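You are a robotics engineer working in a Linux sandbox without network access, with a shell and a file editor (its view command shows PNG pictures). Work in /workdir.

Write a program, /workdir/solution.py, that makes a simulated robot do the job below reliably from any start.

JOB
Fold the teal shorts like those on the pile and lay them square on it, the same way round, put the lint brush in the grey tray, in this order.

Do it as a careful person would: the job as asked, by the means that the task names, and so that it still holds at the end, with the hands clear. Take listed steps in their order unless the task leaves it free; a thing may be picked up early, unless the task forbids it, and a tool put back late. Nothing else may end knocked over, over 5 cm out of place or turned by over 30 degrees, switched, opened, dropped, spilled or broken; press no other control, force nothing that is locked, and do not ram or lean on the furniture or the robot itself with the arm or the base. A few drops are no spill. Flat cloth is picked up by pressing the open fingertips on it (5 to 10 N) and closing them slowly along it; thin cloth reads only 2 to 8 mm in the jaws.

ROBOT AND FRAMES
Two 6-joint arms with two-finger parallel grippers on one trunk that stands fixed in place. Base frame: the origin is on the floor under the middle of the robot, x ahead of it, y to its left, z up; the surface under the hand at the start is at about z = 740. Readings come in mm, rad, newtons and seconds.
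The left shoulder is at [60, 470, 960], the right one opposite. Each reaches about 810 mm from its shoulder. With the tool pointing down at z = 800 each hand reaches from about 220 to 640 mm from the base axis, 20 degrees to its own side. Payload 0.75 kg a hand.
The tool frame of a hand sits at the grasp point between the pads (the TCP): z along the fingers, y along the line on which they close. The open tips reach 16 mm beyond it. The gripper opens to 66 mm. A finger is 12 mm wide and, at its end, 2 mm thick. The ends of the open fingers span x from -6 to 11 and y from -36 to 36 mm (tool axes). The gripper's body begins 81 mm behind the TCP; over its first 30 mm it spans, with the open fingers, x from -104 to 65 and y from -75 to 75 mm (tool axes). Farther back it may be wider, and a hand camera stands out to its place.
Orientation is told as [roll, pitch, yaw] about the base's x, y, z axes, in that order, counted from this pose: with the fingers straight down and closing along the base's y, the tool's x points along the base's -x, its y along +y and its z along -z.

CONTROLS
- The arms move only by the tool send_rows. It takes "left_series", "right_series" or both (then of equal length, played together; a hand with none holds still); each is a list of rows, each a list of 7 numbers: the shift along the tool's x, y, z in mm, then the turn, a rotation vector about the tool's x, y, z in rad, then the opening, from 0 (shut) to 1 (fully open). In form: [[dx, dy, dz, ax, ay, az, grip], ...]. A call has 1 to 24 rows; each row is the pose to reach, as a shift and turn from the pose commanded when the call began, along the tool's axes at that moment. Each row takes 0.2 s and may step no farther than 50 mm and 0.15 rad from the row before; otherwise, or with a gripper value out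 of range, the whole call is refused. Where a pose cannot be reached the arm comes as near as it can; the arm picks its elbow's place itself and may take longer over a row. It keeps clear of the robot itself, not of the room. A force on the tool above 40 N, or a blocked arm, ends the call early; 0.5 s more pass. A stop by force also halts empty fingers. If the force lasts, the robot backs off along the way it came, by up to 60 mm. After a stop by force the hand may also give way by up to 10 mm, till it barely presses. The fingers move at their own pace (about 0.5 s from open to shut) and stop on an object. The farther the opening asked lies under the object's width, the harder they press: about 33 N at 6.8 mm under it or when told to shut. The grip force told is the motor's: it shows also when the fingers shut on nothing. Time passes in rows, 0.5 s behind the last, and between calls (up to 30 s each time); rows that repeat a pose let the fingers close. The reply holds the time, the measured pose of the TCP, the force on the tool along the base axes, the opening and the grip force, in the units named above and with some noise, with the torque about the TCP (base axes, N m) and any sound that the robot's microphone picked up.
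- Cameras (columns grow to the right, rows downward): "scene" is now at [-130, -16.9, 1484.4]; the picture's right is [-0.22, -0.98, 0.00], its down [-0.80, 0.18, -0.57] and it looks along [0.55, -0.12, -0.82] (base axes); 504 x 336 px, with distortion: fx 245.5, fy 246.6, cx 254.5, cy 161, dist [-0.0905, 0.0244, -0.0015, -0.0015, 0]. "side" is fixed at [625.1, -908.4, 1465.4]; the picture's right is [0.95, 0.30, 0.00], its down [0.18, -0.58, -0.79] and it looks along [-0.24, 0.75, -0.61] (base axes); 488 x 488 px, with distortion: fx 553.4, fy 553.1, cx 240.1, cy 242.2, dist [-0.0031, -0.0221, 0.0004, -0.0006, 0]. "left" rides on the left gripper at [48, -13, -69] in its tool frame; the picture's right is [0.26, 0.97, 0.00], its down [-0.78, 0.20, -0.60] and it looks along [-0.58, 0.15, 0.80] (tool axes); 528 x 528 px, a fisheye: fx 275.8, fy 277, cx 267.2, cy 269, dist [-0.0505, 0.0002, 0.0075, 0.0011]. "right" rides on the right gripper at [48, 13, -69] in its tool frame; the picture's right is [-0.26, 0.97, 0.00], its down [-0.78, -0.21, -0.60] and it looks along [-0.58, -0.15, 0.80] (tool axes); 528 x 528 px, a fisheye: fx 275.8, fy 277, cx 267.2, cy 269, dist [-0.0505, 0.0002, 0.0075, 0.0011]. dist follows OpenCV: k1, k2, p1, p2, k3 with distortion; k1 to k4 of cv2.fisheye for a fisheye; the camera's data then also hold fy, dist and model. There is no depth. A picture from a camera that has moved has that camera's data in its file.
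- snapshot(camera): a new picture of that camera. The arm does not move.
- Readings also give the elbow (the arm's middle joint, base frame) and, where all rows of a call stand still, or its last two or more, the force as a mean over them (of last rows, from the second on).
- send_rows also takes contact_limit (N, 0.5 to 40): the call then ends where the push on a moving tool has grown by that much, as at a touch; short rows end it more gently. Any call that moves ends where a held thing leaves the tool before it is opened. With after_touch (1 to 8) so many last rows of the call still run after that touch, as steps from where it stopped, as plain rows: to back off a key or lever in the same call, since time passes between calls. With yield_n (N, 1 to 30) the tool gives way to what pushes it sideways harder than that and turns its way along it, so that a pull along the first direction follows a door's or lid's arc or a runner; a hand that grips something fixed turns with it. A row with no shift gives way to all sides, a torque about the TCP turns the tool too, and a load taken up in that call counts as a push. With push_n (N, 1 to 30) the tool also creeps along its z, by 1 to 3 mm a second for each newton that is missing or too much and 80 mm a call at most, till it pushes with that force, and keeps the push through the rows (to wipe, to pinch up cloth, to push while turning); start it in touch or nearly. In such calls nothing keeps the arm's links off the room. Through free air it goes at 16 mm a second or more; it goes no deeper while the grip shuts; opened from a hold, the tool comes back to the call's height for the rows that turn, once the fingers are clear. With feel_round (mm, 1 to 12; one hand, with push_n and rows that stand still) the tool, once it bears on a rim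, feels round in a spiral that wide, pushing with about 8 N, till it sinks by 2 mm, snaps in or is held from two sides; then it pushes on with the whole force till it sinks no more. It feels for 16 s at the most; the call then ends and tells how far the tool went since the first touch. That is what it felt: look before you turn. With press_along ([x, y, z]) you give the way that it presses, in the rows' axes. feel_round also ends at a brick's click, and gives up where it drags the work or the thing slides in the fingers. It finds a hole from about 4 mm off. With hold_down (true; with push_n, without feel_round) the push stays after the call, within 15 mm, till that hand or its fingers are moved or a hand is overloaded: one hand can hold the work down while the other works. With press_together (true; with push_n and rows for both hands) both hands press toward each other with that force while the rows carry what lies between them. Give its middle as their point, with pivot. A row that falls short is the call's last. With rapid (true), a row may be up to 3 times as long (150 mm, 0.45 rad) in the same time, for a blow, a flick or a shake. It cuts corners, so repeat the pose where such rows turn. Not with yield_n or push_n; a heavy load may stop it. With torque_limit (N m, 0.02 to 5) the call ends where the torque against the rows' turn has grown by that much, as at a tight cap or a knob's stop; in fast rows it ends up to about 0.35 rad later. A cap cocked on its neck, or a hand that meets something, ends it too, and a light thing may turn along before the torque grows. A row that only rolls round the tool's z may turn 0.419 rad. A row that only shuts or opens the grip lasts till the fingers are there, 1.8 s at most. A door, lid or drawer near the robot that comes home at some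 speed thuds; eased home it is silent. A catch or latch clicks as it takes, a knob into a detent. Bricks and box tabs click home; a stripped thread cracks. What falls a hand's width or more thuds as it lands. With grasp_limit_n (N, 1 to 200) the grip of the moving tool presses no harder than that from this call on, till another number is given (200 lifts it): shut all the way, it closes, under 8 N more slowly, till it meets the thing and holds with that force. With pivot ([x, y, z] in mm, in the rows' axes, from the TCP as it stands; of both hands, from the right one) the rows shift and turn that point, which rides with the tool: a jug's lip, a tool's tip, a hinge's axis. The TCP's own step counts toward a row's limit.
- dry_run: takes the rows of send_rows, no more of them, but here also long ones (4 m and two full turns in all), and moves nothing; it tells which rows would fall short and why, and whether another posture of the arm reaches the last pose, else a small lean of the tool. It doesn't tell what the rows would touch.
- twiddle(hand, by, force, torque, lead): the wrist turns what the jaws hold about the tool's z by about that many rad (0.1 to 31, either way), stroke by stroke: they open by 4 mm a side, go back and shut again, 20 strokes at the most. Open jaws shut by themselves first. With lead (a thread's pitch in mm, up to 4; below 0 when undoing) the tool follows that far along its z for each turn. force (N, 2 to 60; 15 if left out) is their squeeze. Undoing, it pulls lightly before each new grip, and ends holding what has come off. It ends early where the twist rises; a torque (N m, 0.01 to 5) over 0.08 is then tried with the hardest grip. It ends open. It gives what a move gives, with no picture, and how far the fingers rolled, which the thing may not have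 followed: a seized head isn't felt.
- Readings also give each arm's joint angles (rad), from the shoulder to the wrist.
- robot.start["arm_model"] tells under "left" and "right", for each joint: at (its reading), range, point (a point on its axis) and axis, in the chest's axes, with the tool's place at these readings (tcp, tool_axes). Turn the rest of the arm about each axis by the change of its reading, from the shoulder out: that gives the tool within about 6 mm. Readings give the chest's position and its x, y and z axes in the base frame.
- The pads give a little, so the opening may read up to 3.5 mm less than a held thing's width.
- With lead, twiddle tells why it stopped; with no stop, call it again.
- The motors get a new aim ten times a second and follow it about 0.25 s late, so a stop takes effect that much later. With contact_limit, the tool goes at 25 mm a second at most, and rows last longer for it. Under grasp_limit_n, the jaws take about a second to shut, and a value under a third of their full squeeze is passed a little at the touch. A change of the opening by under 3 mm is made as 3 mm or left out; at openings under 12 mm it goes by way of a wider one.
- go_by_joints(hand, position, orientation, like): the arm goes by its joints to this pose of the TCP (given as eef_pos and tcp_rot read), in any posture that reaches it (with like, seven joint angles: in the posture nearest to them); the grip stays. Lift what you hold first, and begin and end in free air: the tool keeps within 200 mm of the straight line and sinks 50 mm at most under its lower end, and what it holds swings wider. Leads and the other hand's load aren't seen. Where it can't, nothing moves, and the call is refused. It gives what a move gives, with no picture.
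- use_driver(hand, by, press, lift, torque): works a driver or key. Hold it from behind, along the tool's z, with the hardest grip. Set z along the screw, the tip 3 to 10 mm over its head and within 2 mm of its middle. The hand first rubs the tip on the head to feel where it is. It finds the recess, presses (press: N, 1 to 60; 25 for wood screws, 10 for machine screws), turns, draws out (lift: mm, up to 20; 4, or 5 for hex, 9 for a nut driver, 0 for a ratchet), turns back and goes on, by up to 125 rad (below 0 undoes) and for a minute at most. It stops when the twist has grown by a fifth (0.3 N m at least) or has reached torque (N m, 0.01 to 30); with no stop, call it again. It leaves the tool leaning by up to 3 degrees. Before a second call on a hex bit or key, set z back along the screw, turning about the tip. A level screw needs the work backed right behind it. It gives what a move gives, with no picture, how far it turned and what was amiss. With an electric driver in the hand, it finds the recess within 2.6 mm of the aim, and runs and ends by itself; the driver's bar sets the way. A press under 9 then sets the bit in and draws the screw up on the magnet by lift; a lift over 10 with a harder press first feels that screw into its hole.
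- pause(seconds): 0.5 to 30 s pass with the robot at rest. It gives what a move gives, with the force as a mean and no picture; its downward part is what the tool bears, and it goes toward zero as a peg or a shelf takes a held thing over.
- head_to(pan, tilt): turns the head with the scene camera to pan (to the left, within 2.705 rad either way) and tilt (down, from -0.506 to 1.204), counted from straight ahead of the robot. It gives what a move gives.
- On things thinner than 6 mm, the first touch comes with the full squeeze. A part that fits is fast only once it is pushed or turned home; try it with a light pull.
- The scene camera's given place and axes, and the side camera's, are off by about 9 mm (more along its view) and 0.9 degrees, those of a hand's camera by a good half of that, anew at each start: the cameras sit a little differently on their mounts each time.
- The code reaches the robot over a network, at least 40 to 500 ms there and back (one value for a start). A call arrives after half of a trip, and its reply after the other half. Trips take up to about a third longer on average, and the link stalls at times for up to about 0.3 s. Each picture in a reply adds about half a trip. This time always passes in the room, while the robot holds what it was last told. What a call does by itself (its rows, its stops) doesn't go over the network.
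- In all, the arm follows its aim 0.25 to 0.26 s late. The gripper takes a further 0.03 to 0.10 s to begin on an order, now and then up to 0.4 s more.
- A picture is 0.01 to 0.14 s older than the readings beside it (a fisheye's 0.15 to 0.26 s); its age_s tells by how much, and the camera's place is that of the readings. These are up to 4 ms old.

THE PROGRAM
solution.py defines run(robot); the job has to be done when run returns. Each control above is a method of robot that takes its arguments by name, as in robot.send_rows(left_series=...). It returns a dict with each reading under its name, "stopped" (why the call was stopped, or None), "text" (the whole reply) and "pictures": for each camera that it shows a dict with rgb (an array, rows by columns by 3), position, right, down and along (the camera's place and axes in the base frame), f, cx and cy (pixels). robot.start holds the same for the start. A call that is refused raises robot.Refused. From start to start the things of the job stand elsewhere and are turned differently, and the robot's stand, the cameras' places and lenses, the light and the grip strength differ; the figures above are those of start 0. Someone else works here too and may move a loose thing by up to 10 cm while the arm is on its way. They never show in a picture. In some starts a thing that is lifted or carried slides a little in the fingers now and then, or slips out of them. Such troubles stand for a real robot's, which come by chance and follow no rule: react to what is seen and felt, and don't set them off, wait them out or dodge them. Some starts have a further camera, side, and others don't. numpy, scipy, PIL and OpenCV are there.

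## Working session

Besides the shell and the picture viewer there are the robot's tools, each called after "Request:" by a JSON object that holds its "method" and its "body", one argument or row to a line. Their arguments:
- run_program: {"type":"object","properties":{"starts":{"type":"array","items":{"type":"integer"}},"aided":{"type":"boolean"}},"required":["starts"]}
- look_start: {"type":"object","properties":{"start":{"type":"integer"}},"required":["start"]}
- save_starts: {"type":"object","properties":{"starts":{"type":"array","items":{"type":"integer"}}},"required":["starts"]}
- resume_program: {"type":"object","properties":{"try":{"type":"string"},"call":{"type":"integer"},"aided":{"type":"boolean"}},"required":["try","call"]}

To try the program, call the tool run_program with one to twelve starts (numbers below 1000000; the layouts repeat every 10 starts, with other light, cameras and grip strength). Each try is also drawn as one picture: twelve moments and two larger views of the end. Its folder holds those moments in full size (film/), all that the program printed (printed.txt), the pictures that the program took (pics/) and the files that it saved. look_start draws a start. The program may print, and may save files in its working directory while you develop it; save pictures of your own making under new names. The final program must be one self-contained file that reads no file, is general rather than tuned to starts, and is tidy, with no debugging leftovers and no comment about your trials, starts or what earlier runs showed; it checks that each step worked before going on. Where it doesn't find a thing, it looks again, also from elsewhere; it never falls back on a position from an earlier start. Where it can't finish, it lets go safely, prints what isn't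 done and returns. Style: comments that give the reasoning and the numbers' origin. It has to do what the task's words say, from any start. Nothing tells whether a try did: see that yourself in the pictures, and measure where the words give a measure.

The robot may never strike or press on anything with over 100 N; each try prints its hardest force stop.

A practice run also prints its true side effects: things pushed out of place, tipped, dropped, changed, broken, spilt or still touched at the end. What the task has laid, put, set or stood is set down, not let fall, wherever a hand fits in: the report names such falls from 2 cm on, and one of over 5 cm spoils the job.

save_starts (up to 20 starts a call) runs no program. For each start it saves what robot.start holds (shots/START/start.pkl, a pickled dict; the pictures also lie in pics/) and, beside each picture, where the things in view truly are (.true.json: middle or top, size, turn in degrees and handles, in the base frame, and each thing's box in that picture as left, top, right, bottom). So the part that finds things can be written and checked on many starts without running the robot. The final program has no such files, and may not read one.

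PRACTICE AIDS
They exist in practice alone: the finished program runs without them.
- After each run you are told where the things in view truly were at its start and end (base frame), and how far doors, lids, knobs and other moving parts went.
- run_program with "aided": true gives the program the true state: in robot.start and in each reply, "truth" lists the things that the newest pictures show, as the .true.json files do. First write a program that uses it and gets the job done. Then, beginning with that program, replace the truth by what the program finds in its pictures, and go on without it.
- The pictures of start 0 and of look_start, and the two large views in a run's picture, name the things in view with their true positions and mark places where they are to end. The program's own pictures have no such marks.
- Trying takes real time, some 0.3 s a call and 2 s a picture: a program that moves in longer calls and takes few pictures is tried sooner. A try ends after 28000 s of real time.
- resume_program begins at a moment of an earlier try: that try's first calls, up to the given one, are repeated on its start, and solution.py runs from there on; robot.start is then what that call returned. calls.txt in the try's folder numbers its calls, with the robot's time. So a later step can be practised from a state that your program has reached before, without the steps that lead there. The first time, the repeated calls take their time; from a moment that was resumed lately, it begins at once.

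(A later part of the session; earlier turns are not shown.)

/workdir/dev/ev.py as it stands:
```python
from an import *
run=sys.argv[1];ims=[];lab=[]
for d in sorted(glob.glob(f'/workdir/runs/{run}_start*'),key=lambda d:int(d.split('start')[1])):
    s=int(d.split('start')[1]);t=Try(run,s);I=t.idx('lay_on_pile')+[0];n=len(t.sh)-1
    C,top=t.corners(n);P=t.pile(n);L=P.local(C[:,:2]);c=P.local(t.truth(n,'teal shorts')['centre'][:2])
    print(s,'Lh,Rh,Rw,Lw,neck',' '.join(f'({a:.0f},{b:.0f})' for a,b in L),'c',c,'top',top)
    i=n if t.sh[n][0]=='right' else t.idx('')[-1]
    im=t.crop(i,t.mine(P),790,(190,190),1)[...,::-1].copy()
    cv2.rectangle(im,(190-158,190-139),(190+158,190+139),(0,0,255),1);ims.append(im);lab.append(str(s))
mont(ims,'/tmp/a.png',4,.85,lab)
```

Request:
{"method": "run_program", "body": {
  "starts": [30,31,32,33,34,35,36,37,38,39,42,40],
  "aided": true
}}

```text
start 30: the program ran to its end; ended at 324 s after 190 calls; force stops 0; side effects: none; picture: runs/017_start30/film.png
truly, at the start (base frame, mm): teal shorts middle [503.0, -40.0, 743.0], its own corners (two of the hem, then the upper outer ends) [[265.0, 277.0, 746.0], [265.0, -357.0, 746.0], [745.0, -238.0, 747.0], [744.0, 155.0, 751.0]], the middle of its top edge [745.0, -40.0, 742.0], 100% lying open; lint brush middle [282.0, -456.0, 751.0], turned -87.0 degrees; spare tray top [545.0, 351.0, 744.0], turned -80.0 degrees; grey tray middle [545.0, 351.0, 754.0], turned -80.0 degrees
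truly, at the end (base frame, mm): teal shorts middle [561.0, -521.0, 782.0], its own corners (two of the hem, then the upper outer ends) [[598.0, -660.0, 773.0], [674.0, -677.0, 769.0], [728.0, -560.0, 775.0], [716.0, -528.0, 801.0]], the middle of its top edge [687.0, -364.0, 776.0], 32% lying open; lint brush middle [550.0, 349.0, 755.0], turned -171.0 degrees; spare tray top [545.0, 352.0, 744.0], turned -81.0 degrees; flow valve middle [60.0, 740.0, 761.0], turned 0.0 degrees; folded teal shorts middle [581.0, -537.0, 764.0], turned -79.0 degrees; valve block middle [60.0, 740.0, 747.0], turned 0.0 degrees; folded teal shorts middle [574.0, -533.0, 748.0], turned -82.0 degrees; grey tray middle [545.0, 352.0, 754.0], turned -81.0 degrees

start 31: the program ran to its end; ended at 309 s after 194 calls; force stops 0; side effects: none; picture: runs/017_start31/film.png
truly, at the start (base frame, mm): teal shorts middle [453.0, 110.0, 743.0], its own corners (two of the hem, then the upper outer ends) [[215.0, 427.0, 746.0], [215.0, -207.0, 746.0], [695.0, -88.0, 747.0], [694.0, 305.0, 751.0]], the middle of its top edge [695.0, 110.0, 742.0], 100% lying open; lint brush middle [264.0, -344.0, 751.0], turned -124.0 degrees; spare tray top [380.0, 541.0, 744.0], turned -61.0 degrees; grey tray middle [380.0, 541.0, 754.0], turned -61.0 degrees
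truly, at the end (base frame, mm): teal shorts middle [511.0, -362.0, 781.0], its own corners (two of the hem, then the upper outer ends) [[578.0, -518.0, 773.0], [612.0, -531.0, 775.0], [676.0, -410.0, 776.0], [670.0, -383.0, 789.0]], the middle of its top edge [646.0, -213.0, 775.0], 32% lying open; lint brush middle [392.0, 537.0, 755.0], turned -151.0 degrees; spare tray top [380.0, 541.0, 744.0], turned -61.0 degrees; grey tray middle [380.0, 541.0, 754.0], turned -61.0 degrees; folded teal shorts middle [532.0, -384.0, 764.0], turned -83.0 degrees; folded teal shorts middle [525.0, -379.0, 748.0], turned -85.0 degrees

start 32: the program ran to its end; ended at 160 s after 106 calls; force stops 0; side effects: none; picture: runs/017_start32/film.png
truly, at the start (base frame, mm): teal shorts middle [453.0, 10.0, 743.0], its own corners (two of the hem, then the upper outer ends) [[215.0, 327.0, 746.0], [215.0, -307.0, 746.0], [694.0, -189.0, 747.0], [694.0, 204.0, 751.0]], the middle of its top edge [695.0, 10.0, 742.0], 100% lying open; lint brush middle [245.0, -437.0, 751.0], turned -101.0 degrees; spare tray top [333.0, 407.0, 744.0], turned -78.0 degrees
truly, at the end (base frame, mm): teal shorts middle [495.0, 3.0, 742.0], its own corners (two of the hem, then the upper outer ends) [[272.0, 326.0, 744.0], [264.0, -319.0, 744.0], [728.0, -201.0, 745.0], [740.0, 187.0, 750.0]], the middle of its top edge [733.0, -4.0, 742.0], 100% lying open; lint brush middle [245.0, -437.0, 751.0], turned -101.0 degrees; spare tray top [333.0, 407.0, 744.0], turned -78.0 degrees; grey tray middle [333.0, 407.0, 754.0], turned -78.0 degrees; folded teal shorts middle [469.0, -484.0, 764.0], turned -81.0 degrees; folded teal shorts middle [462.0, -480.0, 748.0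], turned -84.0 degrees; flow valve middle [60.0, 790.0, 761.0], turned 0.0 degrees; flow valve middle [10.0, 790.0, 761.0], turned 0.0 degrees; valve block middle [10.0, 790.0, 747.0], turned 0.0 degrees
Not done: the shorts are not folded on the pile and the brush is not in the tray (the left hand gets no hold of the hem).

start 33: the program ran to its end; ended at 282 s after 190 calls; force stops 0; side effects: none; picture: runs/017_start33/film.png
truly, at the start (base frame, mm): teal shorts middle [503.0, 60.0, 743.0], its own corners (two of the hem, then the upper outer ends) [[265.0, 377.0, 746.0], [265.0, -257.0, 746.0], [744.0, -139.0, 747.0], [744.0, 254.0, 751.0]], the middle of its top edge [745.0, 60.0, 742.0], 100% lying open; lint brush middle [298.0, -362.0, 751.0], turned -84.0 degrees; spare tray top [609.0, 457.0, 744.0], turned -57.0 degrees; folded teal shorts middle [614.0, -460.0, 764.0], turned -80.0 degrees; folded teal shorts middle [607.0, -455.0, 748.0], turned -83.0 degrees; grey tray middle [609.0, 457.0, 754.0], turned -57.0 degrees
truly, at the end (base frame, mm): teal shorts middle [582.0, -450.0, 781.0], its own corners (two of the hem, then the upper outer ends) [[648.0, -620.0, 771.0], [701.0, -600.0, 774.0], [749.0, -474.0, 776.0], [752.0, -450.0, 787.0]], the middle of its top edge [702.0, -281.0, 777.0], 33% lying open; lint brush middle [618.0, 459.0, 755.0], turned -147.0 degrees; spare tray top [609.0, 457.0, 744.0], turned -57.0 degrees; folded teal shorts middle [605.0, -473.0, 764.0], turned -74.0 degrees; folded teal shorts middle [593.0, -460.0, 748.0], turned -79.0 degrees; grey tray middle [609.0, 457.0, 754.0], turned -57.0 degrees

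start 34: the program ran to its end; ended at 298 s after 195 calls; force stops 6, the hardest at 48 N; side effects: spare pile was pushed out of place; picture: runs/017_start34/film.png
truly, at the start (base frame, mm): teal shorts middle [453.0, 110.0, 743.0], its own corners (two of the hem, then the upper outer ends) [[215.0, 427.0, 746.0], [215.0, -207.0, 746.0], [695.0, -88.0, 747.0], [694.0, 305.0, 751.0]], the middle of its top edge [695.0, 110.0, 742.0], 100% lying open; lint brush middle [282.0, -419.0, 751.0], turned -90.0 degrees; spare tray top [467.0, 529.0, 744.0], turned -90.0 degrees
truly, at the end (base frame, mm): teal shorts middle [471.0, -382.0, 781.0], its own corners (two of the hem, then the upper outer ends) [[550.0, -528.0, 773.0], [588.0, -531.0, 777.0], [639.0, -401.0, 773.0], [628.0, -403.0, 792.0]], the middle of its top edge [588.0, -217.0, 791.0], 32% lying open; lint brush middle [472.0, 532.0, 755.0], turned -179.0 degrees; spare tray top [467.0, 529.0, 744.0], turned -90.0 degrees; grey tray middle [467.0, 529.0, 754.0], turned -90.0 degrees; folded teal shorts middle [492.0, -396.0, 764.0], turned -77.0 degrees; folded teal shorts middle [486.0, -393.0, 748.0], turned -80.0 degrees
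Not done: the pile is not back in its place.

start 35: the program ran to its end; ended at 301 s after 208 calls; force stops 0; side effects: none; picture: runs/017_start35/film.png
truly, at the start (base frame, mm): teal shorts middle [503.0, 60.0, 743.0], its own corners (two of the hem, then the upper outer ends) [[265.0, 377.0, 746.0], [265.0, -257.0, 746.0], [744.0, -139.0, 747.0], [744.0, 254.0, 751.0]], the middle of its top edge [745.0, 60.0, 742.0], 100% lying open; lint brush middle [354.0, -441.0, 751.0], turned -128.0 degrees; spare tray top [560.0, 508.0, 744.0], turned -60.0 degrees
truly, at the end (base frame, mm): teal shorts middle [601.0, -429.0, 781.0], its own corners (two of the hem, then the upper outer ends) [[680.0, -594.0, 762.0], [732.0, -569.0, 774.0], [770.0, -440.0, 777.0], [764.0, -433.0, 792.0]], the middle of its top edge [713.0, -253.0, 782.0], 33% lying open; lint brush middle [571.0, 507.0, 755.0], turned -150.0 degrees; spare tray top [560.0, 508.0, 744.0], turned -60.0 degrees; grey tray middle [560.0, 508.0, 754.0], turned -60.0 degrees; flow valve middle [110.0, 840.0, 761.0], turned 0.0 degrees; flow valve middle [60.0, 840.0, 761.0], turned 0.0 degrees; valve block middle [60.0, 840.0, 747.0], turned 0.0 degrees

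start 36: the program ran to its end; ended at 370 s after 234 calls; force stops 0; side effects: none; picture: runs/017_start36/film.png
truly, at the start (base frame, mm): teal shorts middle [453.0, 60.0, 743.0], its own corners (two of the hem, then the upper outer ends) [[215.0, 377.0, 746.0], [215.0, -257.0, 746.0], [694.0, -139.0, 747.0], [694.0, 254.0, 751.0]], the middle of its top edge [695.0, 60.0, 742.0], 100% lying open; lint brush middle [250.0, -435.0, 751.0], turned -86.0 degrees; spare tray top [540.0, 489.0, 744.0], turned -68.0 degrees
truly, at the end (base frame, mm): teal shorts middle [460.0, -413.0, 781.0], its own corners (two of the hem, then the upper outer ends) [[495.0, -582.0, 773.0], [526.0, -583.0, 780.0], [615.0, -471.0, 774.0], [613.0, -478.0, 788.0]], the middle of its top edge [620.0, -285.0, 790.0], 32% lying open; lint brush middle [558.0, 489.0, 755.0], turned -158.0 degrees; spare tray top [540.0, 489.0, 744.0], turned -68.0 degrees; folded teal shorts middle [482.0, -437.0, 764.0], turned -92.0 degrees; folded teal shorts middle [474.0, -431.0, 748.0], turned -95.0 degrees; grey tray middle [540.0, 489.0, 754.0], turned -68.0 degrees; flow valve middle [60.0, 840.0, 761.0], turned 0.0 degrees

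start 37: the program ran to its end; ended at 295 s after 197 calls; force stops 0; side effects: none; picture: runs/017_start37/film.png
truly, at the start (base frame, mm): teal shorts middle [503.0, 110.0, 743.0], its own corners (two of the hem, then the upper outer ends) [[265.0, 427.0, 746.0], [265.0, -207.0, 746.0], [744.0, -89.0, 747.0], [744.0, 304.0, 751.0]], the middle of its top edge [745.0, 110.0, 742.0], 100% lying open; lint brush middle [387.0, -326.0, 751.0], turned -112.0 degrees; spare tray top [441.0, 556.0, 744.0], turned -104.0 degrees; grey tray middle [441.0, 556.0, 754.0], turned -104.0 degrees
truly, at the end (base frame, mm): teal shorts middle [588.0, -369.0, 781.0], its own corners (two of the hem, then the upper outer ends) [[644.0, -557.0, 772.0], [677.0, -539.0, 775.0], [750.0, -406.0, 776.0], [750.0, -406.0, 789.0]], the middle of its top edge [729.0, -217.0, 788.0], 32% lying open; lint brush middle [449.0, 553.0, 755.0], turned 165.0 degrees; spare tray top [441.0, 556.0, 744.0], turned -104.0 degrees; grey tray middle [441.0, 556.0, 754.0], turned -104.0 degrees

start 38: the program ran to its end; ended at 312 s after 218 calls; force stops 0; side effects: none; picture: runs/017_start38/film.png
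truly, at the start (base frame, mm): teal shorts middle [453.0, 110.0, 743.0], its own corners (two of the hem, then the upper outer ends) [[215.0, 427.0, 746.0], [215.0, -207.0, 746.0], [694.0, -89.0, 747.0], [694.0, 304.0, 751.0]], the middle of its top edge [695.0, 110.0, 742.0], 100% lying open; lint brush middle [285.0, -400.0, 751.0], turned -69.0 degrees; spare tray top [408.0, 530.0, 744.0], turned -116.0 degrees; grey tray middle [408.0, 530.0, 754.0], turned -116.0 degrees; folded teal shorts middle [576.0, -376.0, 764.0], turned -99.0 degrees; folded teal shorts middle [571.0, -370.0, 748.0], turned -101.0 degrees
truly, at the end (base frame, mm): teal shorts middle [545.0, -349.0, 781.0], its own corners (two of the hem, then the upper outer ends) [[587.0, -518.0, 776.0], [632.0, -520.0, 778.0], [692.0, -424.0, 777.0], [701.0, -395.0, 787.0]], the middle of its top edge [702.0, -226.0, 776.0], 32% lying open; lint brush middle [414.0, 524.0, 755.0], turned 154.0 degrees; spare tray top [408.0, 530.0, 744.0], turned -116.0 degrees; grey tray middle [408.0, 530.0, 754.0], turned -116.0 degrees; folded teal shorts middle [567.0, -372.0, 764.0], turned -91.0 degrees; folded teal shorts middle [560.0, -367.0, 748.0], turned -93.0 degrees

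start 39: the program ran to its end; ended at 271 s after 190 calls; force stops 0; side effects: none; picture: runs/017_start39/film.png
truly, at the start (base frame, mm): teal shorts middle [453.0, 10.0, 743.0], its own corners (two of the hem, then the upper outer ends) [[215.0, 327.0, 746.0], [215.0, -307.0, 746.0], [695.0, -188.0, 747.0], [694.0, 205.0, 751.0]], the middle of its top edge [695.0, 10.0, 742.0], 100% lying open; lint brush middle [284.0, -496.0, 751.0], turned -77.0 degrees; spare tray top [376.0, 450.0, 744.0], turned -90.0 degrees; grey tray middle [376.0, 450.0, 754.0], turned -90.0 degrees
truly, at the end (base frame, mm): teal shorts middle [549.0, -481.0, 781.0], its own corners (two of the hem, then the upper outer ends) [[644.0, -634.0, 773.0], [673.0, -625.0, 772.0], [716.0, -508.0, 775.0], [708.0, -492.0, 795.0]], the middle of its top edge [664.0, -316.0, 781.0], 32% lying open; lint brush middle [382.0, 451.0, 755.0], turned -180.0 degrees; spare tray top [376.0, 450.0, 744.0], turned -90.0 degrees; grey tray middle [376.0, 450.0, 754.0], turned -90.0 degrees; folded teal shorts middle [571.0, -493.0, 764.0], turned -75.0 degrees; folded teal shorts middle [565.0, -492.0, 748.0], turned -77.0 degrees

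start 42: the program ran to its end; ended at 186 s after 120 calls; force stops 0; side effects: none; picture: runs/017_start42/film.png
truly, at the start (base frame, mm): teal shorts middle [453.0, 10.0, 743.0], its own corners (two of the hem, then the upper outer ends) [[215.0, 327.0, 746.0], [215.0, -307.0, 746.0], [694.0, -189.0, 747.0], [694.0, 204.0, 751.0]], the middle of its top edge [695.0, 10.0, 742.0], 100% lying open; lint brush middle [245.0, -437.0, 751.0], turned -101.0 degrees; spare tray top [333.0, 407.0, 744.0], turned -78.0 degrees; grey tray middle [333.0, 407.0, 754.0], turned -78.0 degrees
truly, at the end (base frame, mm): teal shorts middle [507.0, -1.0, 742.0], its own corners (two of the hem, then the upper outer ends) [[293.0, 328.0, 747.0], [270.0, -319.0, 744.0], [736.0, -209.0, 745.0], [754.0, 182.0, 750.0]], the middle of its top edge [745.0, -11.0, 742.0], 100% lying open; lint brush middle [245.0, -437.0, 751.0], turned -101.0 degrees; spare tray top [333.0, 407.0, 744.0], turned -78.0 degrees; grey tray middle [333.0, 407.0, 754.0], turned -78.0 degrees; folded teal shorts middle [469.0, -484.0, 764.0], turned -81.0 degrees; folded teal shorts middle [462.0, -480.0, 748.0], turned -84.0 degrees; flow valve middle [60.0, 790.0, 761.0], turned 0.0 degrees; valve block middle [10.0, 790.0, 747.0], turned 0.0 degrees
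Not done: the shorts are not folded on the pile and the brush is not in the tray (the left hand gets no hold of the hem).

start 40: the program ran to its end; ended at 460 s after 259 calls; force stops 0; side effects: none; picture: runs/017_start40/film.png
truly, at the start (base frame, mm): teal shorts middle [503.0, -40.0, 743.0], its own corners (two of the hem, then the upper outer ends) [[265.0, 277.0, 746.0], [265.0, -357.0, 746.0], [744.0, -239.0, 747.0], [744.0, 154.0, 751.0]], the middle of its top edge [745.0, -40.0, 742.0], 100% lying open; lint brush middle [282.0, -457.0, 751.0], turned -87.0 degrees; spare tray top [545.0, 351.0, 744.0], turned -80.0 degrees; grey tray middle [545.0, 351.0, 754.0], turned -80.0 degrees
truly, at the end (base frame, mm): teal shorts middle [548.0, -501.0, 781.0], its own corners (two of the hem, then the upper outer ends) [[616.0, -588.0, 773.0], [674.0, -663.0, 767.0], [724.0, -534.0, 776.0], [708.0, -460.0, 798.0]], the middle of its top edge [657.0, -347.0, 772.0], 34% lying open; lint brush middle [559.0, 362.0, 755.0], turned -177.0 degrees; spare tray top [544.0, 366.0, 744.0], turned -87.0 degrees; flow valve middle [110.0, 740.0, 761.0], turned 0.0 degrees; flow valve middle [60.0, 740.0, 761.0], turned 0.0 degrees; folded teal shorts middle [569.0, -535.0, 764.0], turned -74.0 degrees; valve block middle [60.0, 740.0, 747.0], turned 0.0 degrees; folded teal shorts middle [562.0, -532.0, 748.0], turned -77.0 degrees; flow valve middle [10.0, 740.0, 761.0], turned 0.0 degrees; red cartridge middle [120.0, 890.0, 781.0], turned 0.0 degrees; grey tray middle [544.0, 366.0, 754.0], turned -87.0 degrees; blue cartridge middle [70.0, 890.0, 781.0], turned 0.0 degrees
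```

```bash
cd /workdir; sh='s/ \+/ /g;s/[BT]([^)]*)//g'; sed -n '/> take_hem/,/! take_hem/p' runs/017_start32/log.txt | sed "$sh;s/P([^)]*)//g" | grep -E '^[<>!]|#| P ' | cut -c1-120 | head -24; echo; sed -n '/> return_pile/,/< return_pile/p' runs/017_start34/log.txt | sed "$sh;s/SH.*top[0-9]*//" | cut -c1-110 | sed -n '8,30p'; cd dev; python3 ev.py 017
```

```text
> take_hem_corner F(699,15,0.4) F(333,406,13.2)
> drag right F(699,15,0.4) F(747,-17,0.4) (-70.0,-140.0) 742.5 30.0
 [50.9] r 4 P [ 630.9 -124.9 744.1] e [0.4 0.3 0. ] F [-8.9 -5.5 8.8] w 66.0 0.1 
 [53.0] r 6 P [ 670.4 -141.7 743.7] e [-8. 15.5 -0.4] F [-15.7 -5. 8.1] w 66.0 0.1 
 [54.2] r 2 P [ 679.2 -157.5 743.5] e [ 0.8 -0.3 -0.6] F [-15.2 -4.5 8.4] w 65.7 0.0 
< drag None
 #13 SH [[255,286,744],[261,-334,742],[742,-222,745],[736,173,750]] n[740,-22,742] top757    
< fit_right_half F(751,-16,-0.3)
> pinch 1.2
 [66.8] l 4 P [291.3 297.4 740.8] e [ 0.2 -0.3 -0.5] F [-2.2 0.6 11.5] w 41.9 0.0 
 [77.5] l 4 P [294.3 296.2 740.9] e [ 0.1 -0.1 -0.5] F [-0.3 1.1 11.1] w 42.2 0.1 
< pinch True
 #14 SH [[265,310,775],[262,-329,744],[723,-201,745],[727,189,750]] n[725,-4,742] top782    
< fit_right_half F(731,17,2.9)
> let_go 
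< let_go None
 #15 SH [[255,316,745],[262,-329,744],[724,-201,745],[727,189,750]] n[725,-4,742] top757    
< fit_right_half F(731,17,2.9)
> drag right F(731,17,2.9) F(747,8,2.9) (-70.0,-140.0) 742.5 30.0
 [96.9] r 4 P [ 668.6 -125.1 744.4] e [0.2 0.2 0. ] F [-10.6 -6.1 7.8] w 66.0 0.2 
 [98.1] r 2 P [ 678.1 -123.9 744.6] e [-5.8 11.2 0.2] F [-16.5 -6.9 8.5] w 66.0 0.1 
 [99.4] r 2 P [ 682. -130.1 744.2] e [-1.9 5.1 -0.2] F [-15.1 -5.1 7.9] w 66.0 0.1 
 [100.6] r 2 P [ 683.6 -133.2 744.2] e [-0.2 2. -0.2] F [-14.9 -4.2 7.4] w 65.7 0.0 
< drag None

 [176.5] r 14 [ 276.2 -578.2 1003.2] e [-13.8 9.3 -6.8] F [ 0.6 -0.2 -4.9] w 64.8 0.1 
 #30    P(485,-399,15) P(479,-396,13)
< find_pile F(490,-406,16.1)
> push_pile F(490,-406,16.1) F(571,-419,10.0) [-149. 86.4] [1 0]
 [179.6] r 8 [ 304.9 -379.3 792.2] e [15.8 -5.1 5.2] F [0.6 2.8 3. ] w 64.8 0.1 
 [181.1] r 3 [ 300.2 -369.4 764.1] e [6.3 3.5 7.1] F [-8.6 0.9 31.7] w 65.1 0.8 
 [182.3] r 2 [ 300.4 -368.6 764.2] e [6.5 4.3 7.2] F [-2.8 -0.3 10.7] w 64.8 0.2 stopped in row 2 (right hand)
! push_pile Stopped('stopped in row 2 (right hand): the force on the tool passed its limit at 42 N (the readin
 [184.7] r 9 [ 279.9 -585.8 1007.4] e [-10.1 1.7 -2.6] F [-5.1 2.2 -3.4] w 64.8 0.1 
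 #31    P(485,-399,15) P(479,-396,13)
< find_pile F(490,-406,16.2)
> push_pile F(490,-406,16.2) F(571,-419,10.0) [-149. 86.6] [1 0]
 [187.8] r 8 [ 303.4 -381.7 790.5] e [14.4 -7.3 3.5] F [1.5 0.8 2.3] w 64.8 0.0 
 [189.6] r 3 [ 301.7 -369.3 764.7] e [8. 3.8 7.7] F [-4.2 0.5 8.9] w 64.5 0.1 stopped in row 3 (right hand): t
! push_pile Stopped('stopped in row 3 (right hand): the force on the tool passed its limit at 42 N (the readin
 [192.2] r 9 [ 280.7 -584.8 1009.1] e [-9.3 2.7 -0.9] F [-5.2 2.5 -3.6] w 64.8 0.1 
 #32    P(485,-399,15) P(479,-396,13)
< find_pile F(490,-406,16.3)
> push_pile F(490,-406,16.3) F(571,-419,10.0) [-149. 87.3] [1 0]
 [195.1] r 8 [ 302.6 -382.2 789.6] e [14.3 -7.9 2.6] F [2.1 1.3 3. ] w 64.8 0.0 
 [196.8] r 3 [ 300.1 -367.8 764.7] e [6.9 5.1 7.7] F [-4.4 -1.4 6.5] w 64.5 0.0 stopped in row 3 (right hand):
! push_pile Stopped('stopped in row 3 (right hand): the force on the tool passed its limit at 46 N (the readin
 [199.4] r 9 [ 277.7 -585.5 1007.7] e [-12.3 2. -2.3] F [-5.3 2.8 -3.6] w 64.8 0.1 
30 Lh,Rh,Rw,Lw,neck (-7,-124) (65,-155) (140,-51) (134,-17) (137,150) c [-17.  20.] top 809.0
31 Lh,Rh,Rw,Lw,neck (29,-139) (61,-156) (140,-43) (137,-16) (134,156) c [-18.  24.] top 805.0
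32 Lh,Rh,Rw,Lw,neck (-68,831) (-177,195) (300,239) (373,620) (336,433) c [102. 477.] top 757.0
33 Lh,Rh,Rw,Lw,neck (1,-153) (57,-149) (138,-41) (148,-18) (146,158) c [-16.  28.] top 812.0
34 Lh,Rh,Rw,Lw,neck (27,-142) (63,-153) (142,-38) (131,-37) (134,153) c [-17.  18.] top 809.0
35 Lh,Rh,Rw,Lw,neck (17,-161) (73,-149) (141,-33) (137,-25) (131,162) c [-20.  18.] top 804.0
36 Lh,Rh,Rw,Lw,neck (18,-144) (49,-144) (134,-29) (132,-36) (133,157) c [-23.  23.] top 804.0
37 Lh,Rh,Rw,Lw,neck (17,-170) (52,-155) (136,-29) (136,-29) (132,161) c [-22.  22.] top 802.0
38 Lh,Rh,Rw,Lw,neck (23,-146) (68,-147) (126,-50) (134,-21) (132,148) c [-22.  23.] top 802.0
39 Lh,Rh,Rw,Lw,neck (34,-155) (64,-154) (136,-52) (133,-34) (136,147) c [-18.  17.] top 804.0
40 Lh,Rh,Rw,Lw,neck (31,-64) (66,-152) (149,-42) (154,34) (136,156) c [-11.  38.] top 807.0
42 Lh,Rh,Rw,Lw,neck (-47,830) (-171,194) (307,230) (386,613) (347,424) c [113. 471.] top 757.0
```

View /tmp/a.png

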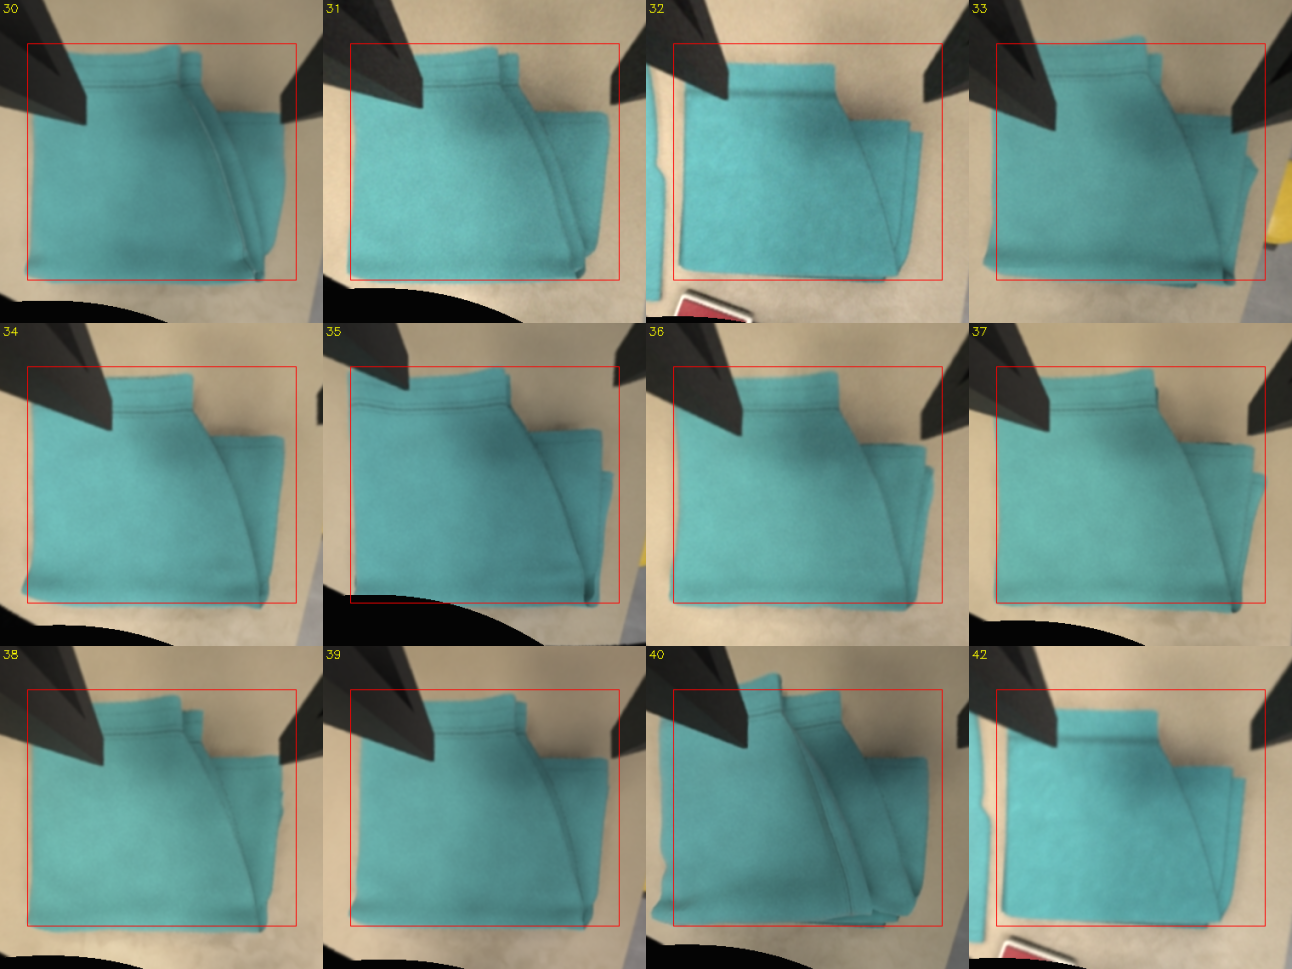

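```bash
cd /workdir; sh='s/ \+/ /g;s/[BTP]([^)]*)//g'; for s in 40 30; do echo == $s; sed -n '/< pull_within/,/< plan_m/p' runs/017_start$s/log.txt | sed "$sh" | sed -n '1p;/> take_side/,$p' | grep -vE 'find_|w 6[456]\.. 0' | cut -c1-112; done; sed -n '/> lay_on/,/< take_crease/p' runs/017_start40/log.txt | sed "$sh" | grep -E '^[<>!]|#| 1 \[' | cut -c1-112
```

```text
== 40
< pull_within_reach F(680,37,-6.3)
> take_side_seam F(680,39,-6.0) -42.9
 [151.7] r 4 [415.6 50.6 772.1] e [-1. 1.9 -8.4] F [ 3.3 4.1 -1.5] w 2.0 28.6 
 [152.8] r 1 [415.5 50.5 772.1] e [-0.1 -0.1 -0. ] F [ 3.2 4.3 -1.5] w 2.0 28.3 
< take_side_seam None
 #19 SH [[222,51,822],[194,-221,702],[656,-157,745],[686,107,763]] n[679,34,742] top845  
 [155.8] l 6 [206.7 -66. 838.7] e [ 0.4 1.3 -1.3] F [-2.9 9.5 1. ] w 1.2 32.9 
 [155.8] r 6 [402.6 -51. 825.1] e [-1.6 -0.4 -4.9] F [ 6.3 5.6 -7.3] w 2.0 28.6 
 [157.6] l 5 [ 198.1 -150.2 817.7] e [ 0.6 1.6 -2.3] F [-1.8 11.4 1.4] w 1.2 33.0 
 [157.6] r 5 [ 393.5 -132.5 810.7] e [-1.8 2.7 0.7] F [ 7.1 4. -7.1] w 2.0 28.3 
 [158.6] l 3 [ 199. -157.8 811.7] e [ 5.1 28.9 26.7] F [-2.2 13.3 0.7] w 1.2 33.0 
 [158.6] r 3 [ 395.4 -141.1 809.5] e [ 2.7 18.9 35.5] F [0.6 1.1 3.1] w 2.0 28.4 
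 #20 SH [[194,-129,799],[193,-221,701],[656,-158,745],[662,-88,762]] n[678,35,742] top824   
< fit_fold [23.8 25.7]
 [160.2] l 4 [ 199. -158.2 811.9] e [ 7.2 48.4 36.9] F [-1.9 11.5 1. ] w 1.2 33.0 
 [160.2] r 4 [ 393.7 -148.2 799.4] e [ 2.1 22.7 35.4] F [0.8 1.5 2.9] w 2.0 28.2 
 #21 SH [[194,-130,800],[193,-221,701],[656,-158,745],[662,-90,762]] n[678,35,742] top824   
< fit_fold [22.8 23.6]
 [161.7] l 4 [ 199. -158.4 811.9] e [ 7.2 48.2 36.9] F [-1. 10.3 1.2] w 1.2 33.4 
 [161.7] r 4 [ 393. -155.7 790.5] e [ 2.2 22.4 26.5] F [0.5 1.7 2.5] w 2.0 28.6 
 #22 SH [[194,-130,800],[194,-221,701],[656,-158,745],[662,-92,762]] n[677,36,742] top824   
< fit_fold [21.8 19.9]
 [163.3] l 4 [ 199. -158.6 811.9] e [ 7.2 48. 36.9] F [-2.1 9.6 1.2] w 1.2 32.8 
 [163.3] r 4 [ 392.2 -162.5 784.6] e [ 2.1 23. 20.6] F [0.4 1.5 3.6] w 2.0 28.2 
 [164.8] l 1 [ 199.8 -159.2 812.1] e [ 0.8 -0.6 0.2] F [ 1.9 -2.9 2.1] w 36.0 0.0 
 [164.8] r 1 [ 393.3 -164. 784.1] e [ 1.2 -1.5 -0.5] F [0.3 1.1 2.3] w 16.0 0.1 
 [167.2] l 8 [ 195.4 -141.4 889.3] e [ -4.4 -2.2 -12.8] F [ 2.4 -14.7 -2.6] w 36.2 0.0 
 [167.2] r 8 [ 392.8 -224.9 854.7] e [-0.6 -0.9 -9.5] F [ 3.9 1.4 -6. ] w 16.0 0.0 
< fold_lengthwise None
 #24 SH [[199,-174,756],[192,-221,701],[657,-158,745],[661,-96,763]] n[677,36,742] top767    
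< fit_right_half F(689,41,-5.8)
< fit_fold [16.7 14.6]
< plan_meeting (F(450,-230,20.0),F(689,276,0.0))
== 30
< pull_within_reach F(681,42,-3.1)
> take_side_seam F(680,44,-2.6) -42.9
 [76.0] r 4 [416.3 39.1 775.9] e [-0.3 2.1 -8.2] F [ 2.8 3.5 -2.5] w 2.8 7.6 
 [77.1] r 1 [416.2 38.8 775.7] e [-0.1 -0.3 -0.2] F [ 2.2 3. -2.6] w 2.8 7.8 
 [78.7] r 1 [416. 38.5 775.6] e [-0.2 -0.2 -0.1] F [ 3.2 4.8 -0.8] w 3.5 1.5 
 [79.7] r 1 [416. 37.7 775. ] e [-0. -0.8 -0.6] F [-0.7 1.6 -0.7] w 2.4 21.8 
< take_side_seam None
 #17 SH [[223,7,824],[198,-251,735],[668,-159,745],[687,72,754]] n[684,38,742] top835  
 [82.9] l 6 [217.8 -88.4 840.1] e [4.2 1.7 0.1] F [-1.9 10. 0.4] w 2.4 21.9 
 [82.9] r 6 [405.8 -59.8 822.3] e [-4.3 2.1 -7.7] F [ 4.8 6.4 -6.3] w 2.4 21.5 
 [84.8] l 5 [ 216.4 -173.4 820.3] e [6.6 1.7 0.3] F [-1.1 13.2 0.7] w 2.4 22.2 
 [84.8] r 5 [ 403.4 -146.8 812.4] e [-2.8 -0.1 2.4] F [ 4.9 4.6 -8.3] w 2.4 22.1 
 [86.0] l 3 [ 217.8 -189.2 801. ] e [ 9.6 20.9 16. ] F [-1.5 14.8 2.7] w 2.4 22.2 
 [86.0] r 3 [ 405.8 -159. 797.2] e [ 0.6 12.8 23.2] F [-1. 2.3 2.8] w 2.4 21.8 
 #18 SH [[205,-185,797],[197,-251,733],[668,-159,745],[672,-119,755]] n[683,39,743] top820   
< fit_fold [6.7 9.6]
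 [87.8] l 3 [ 216.3 -190.2 801.4] e [ 9. 39.9 26.4] F [-0.5 12.2 3.2] w 2.4 22.3 
 [87.8] r 3 [ 405.2 -168. 785.8] e [ 0.8 20.9 21.8] F [-0.6 0.9 2.7] w 2.4 21.9 
 #19 SH [[204,-186,797],[196,-251,730],[669,-159,745],[674,-121,755]] n[682,40,744] top810   
< fit_fold [5.4 6.3]
 [89.4] l 3 [ 215.8 -190.4 801.3] e [ 8.5 39.6 26.3] F [ 0.6 11.1 2.2] w 2.4 21.9 
 [89.4] r 3 [ 404.7 -176.8 779.8] e [ 0.6 18. 15.8] F [-1.8 1. 2.7] w 2.4 21.7 
 #20 SH [[203,-186,797],[196,-251,728],[669,-159,745],[675,-126,755]] n[681,40,744] top808   
< fit_fold [3.6 2. ]
 [91.0] l 3 [ 215.6 -190.7 801.4] e [ 8.3 39.3 26.4] F [0.3 9.7 2. ] w 2.4 22.6 
 [91.0] r 3 [ 404. -183.4 773.2] e [ 0.1 15.6 9.2] F [-1.3 1.6 3.7] w 2.4 22.2 
 [92.2] l 1 [ 207.1 -193. 801.6] e [-8.5 -2.2 0.3] F [-0.6 14.5 2.2] w 36.4 0.2 
 [92.2] r 1 [ 408.6 -187.8 773.4] e [ 4.6 -4.5 0.2] F [0. 0.9 3.8] w 16.4 0.0 
 [94.7] l 8 [ 198. -179.7 877.4] e [ -9. -6.7 -14.2] F [ 3.2 -17.8 -2. ] w 36.4 0.1 
 [94.7] r 8 [ 408.4 -248.5 846.8] e [-0.2 -0.7 -6.6] F [ 6.4 1.4 -5.1] w 16.4 0.0 
 [99.4] r 19 [ 290.7 -592.5 1010.3] e [ 0.7 -5. 0.3] F [ 1.6 -1.6 -4.2] w 63.3 0.1 
< fold_lengthwise None
 #22 SH [[209,-224,763],[195,-251,727],[669,-159,745],[676,-130,755]] n[681,39,744] top768    
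< fit_right_half F(692,51,-1.5)
< fit_fold [-6.4 -3.5]
< plan_meeting (F(450,-230,20.0),F(692,256,0.0))
> lay_on_pile F(454,-241,15.8)
> take_crease 
< fit_right_half F(686,262,-1.6)
< fit_fold [16.3 21.1]
> pinch 5.5
 [228.9] l 1 [409.2 263.4 766.8] e [ 3.1 -3.5 5.3] F [ 0.8 -1.3 2.9] w 66.0 0.1 
 [228.9] r 1 [398.8 14.3 761.9] e [-0.3 0.3 0.4] F [ -9.1 -13.1 1.7] w 66.0 0.1 
 [244.4] l 1 [406.8 268.1 743.4] e [ 0.4 -0.1 -0.1] F [-0.8 -0.1 8.2] w 4.5 33.2 
 [244.4] r 1 [401.1 16.3 737.9] e [ 0.7 2.1 -0.1] F [1.4 2.3 8.8] w 5.2 5.4 
 [246.0] r 1 [401.2 16.4 737.9] e [0.1 0.2 0. ] F [5.7 9.2 9.7] w 4.8 8.2 
 [247.3] r 1 [401.1 16.2 738.1] e [-0.1 -0.2 0.2] F [-6.4 -8.1 7. ] w 4.0 33.6 
 [250.3] l 1 [403. 271.2 760.5] e [0.4 0.5 0.7] F [ 6.2 -3.6 -4.3] w 63.8 0.0 
 [250.3] r 1 [396.7 8.1 741.4] e [-0.1 -2.2 -0.5] F [ 8.1 11.1 -5.8] w 63.5 0.0 
 [251.4] l 1 [403.8 269.6 760.3] e [-2.3 2.6 -1.2] F [ 2.7 -0.8 -5.5] w 63.8 0.0 
 [251.4] r 1 [399.8 13. 760.6] e [ 0.7 -1. -0.9] F [ 3.5 4.3 -4.4] w 63.5 0.1 
 [266.0] l 1 [408.2 264. 743.5] e [ 0.2 -0.6 0.3] F [-3.8 1.7 6.8] w 4.8 33.2 
 [266.0] r 1 [400.4 21.4 738.1] e [0.6 3.6 0. ] F [-4.3 -4.7 7.6] w 6.8 5.0 
 [267.1] r 1 [400.5 21.3 738.1] e [ 0.2 -0.1 -0. ] F [1.5 1.9 9.6] w 3.8 19.9 
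 [268.2] r 1 [400.6 21.3 738.1] e [0.1 0. 0. ] F [2.2 2.3 8.7] w 3.8 20.0 
 [271.1] l 1 [403.4 267.6 759.7] e [0.7 1.7 0.6] F [ 4.3 -3.8 -4.8] w 64.5 0.1 
 [271.1] r 1 [395.2 13.7 740.8] e [ 0.3 -1.1 0.6] F [ 6.4 8.3 -5. ] w 63.5 0.1 
 [272.3] l 1 [404. 267.5 761.4] e [-2.1 0.6 -0.1] F [ 3.1 -2.4 -5.6] w 64.5 0.1 
 [272.3] r 1 [398.5 12.5 761.1] e [-0.6 -1.5 -0.4] F [ 8.6 11.4 -5.1] w 63.5 0.0 
 [283.6] l 1 [407. 268.8 743.4] e [ 1.3 1. -0.2] F [-1.4 1.4 7.3] w 4.8 33.4 
 [283.6] r 1 [399.7 19. 738.1] e [-0.2 3.4 0.4] F [-3.4 -3.1 8.9] w 3.2 32.6 
 [286.5] l 1 [401.4 271.7 759.8] e [1.1 1.9 0.2] F [ 4.2 -2.9 -4.5] w 63.5 0.1 
 [286.5] r 1 [395.5 9.4 740.3] e [ 1.2 -2.1 0.4] F [ 4.6 6. -5.8] w 63.8 0.0 
< pinch False
> let_go 
 [287.6] l 1 [401.4 271.7 759.9] e [ 0. -0. 0.1] F [ 3.6 -3.4 -5. ] w 63.5 0.3 
 [287.6] r 1 [395.6 9.5 740.7] e [0.1 0.1 0.4] F [ 4.8 7. -4.6] w 63.8 0.1 
< let_go None
 #33 SH [[252,31,759],[267,-46,754],[587,62,745],[587,134,767]] n[596,261,742] top787  
< fit_right_half F(700,329,8.8)
< fit_fold [-43.9 3.2]
> pinch 1.2
 [307.9] l 1 [426.7 261.2 752. ] e [ 1.2 -1.9 0.4] F [-5. 2.9 10.3] w 7.0 22.0 
 [307.9] r 1 [460.6 36.1 742.6] e [-2.1 1.9 -0.5] F [-2.7 -1.4 7.2] w 2.0 33.2 
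< pinch True
< take_crease (F(700,329,8.8),[-43.9 3.2])
```

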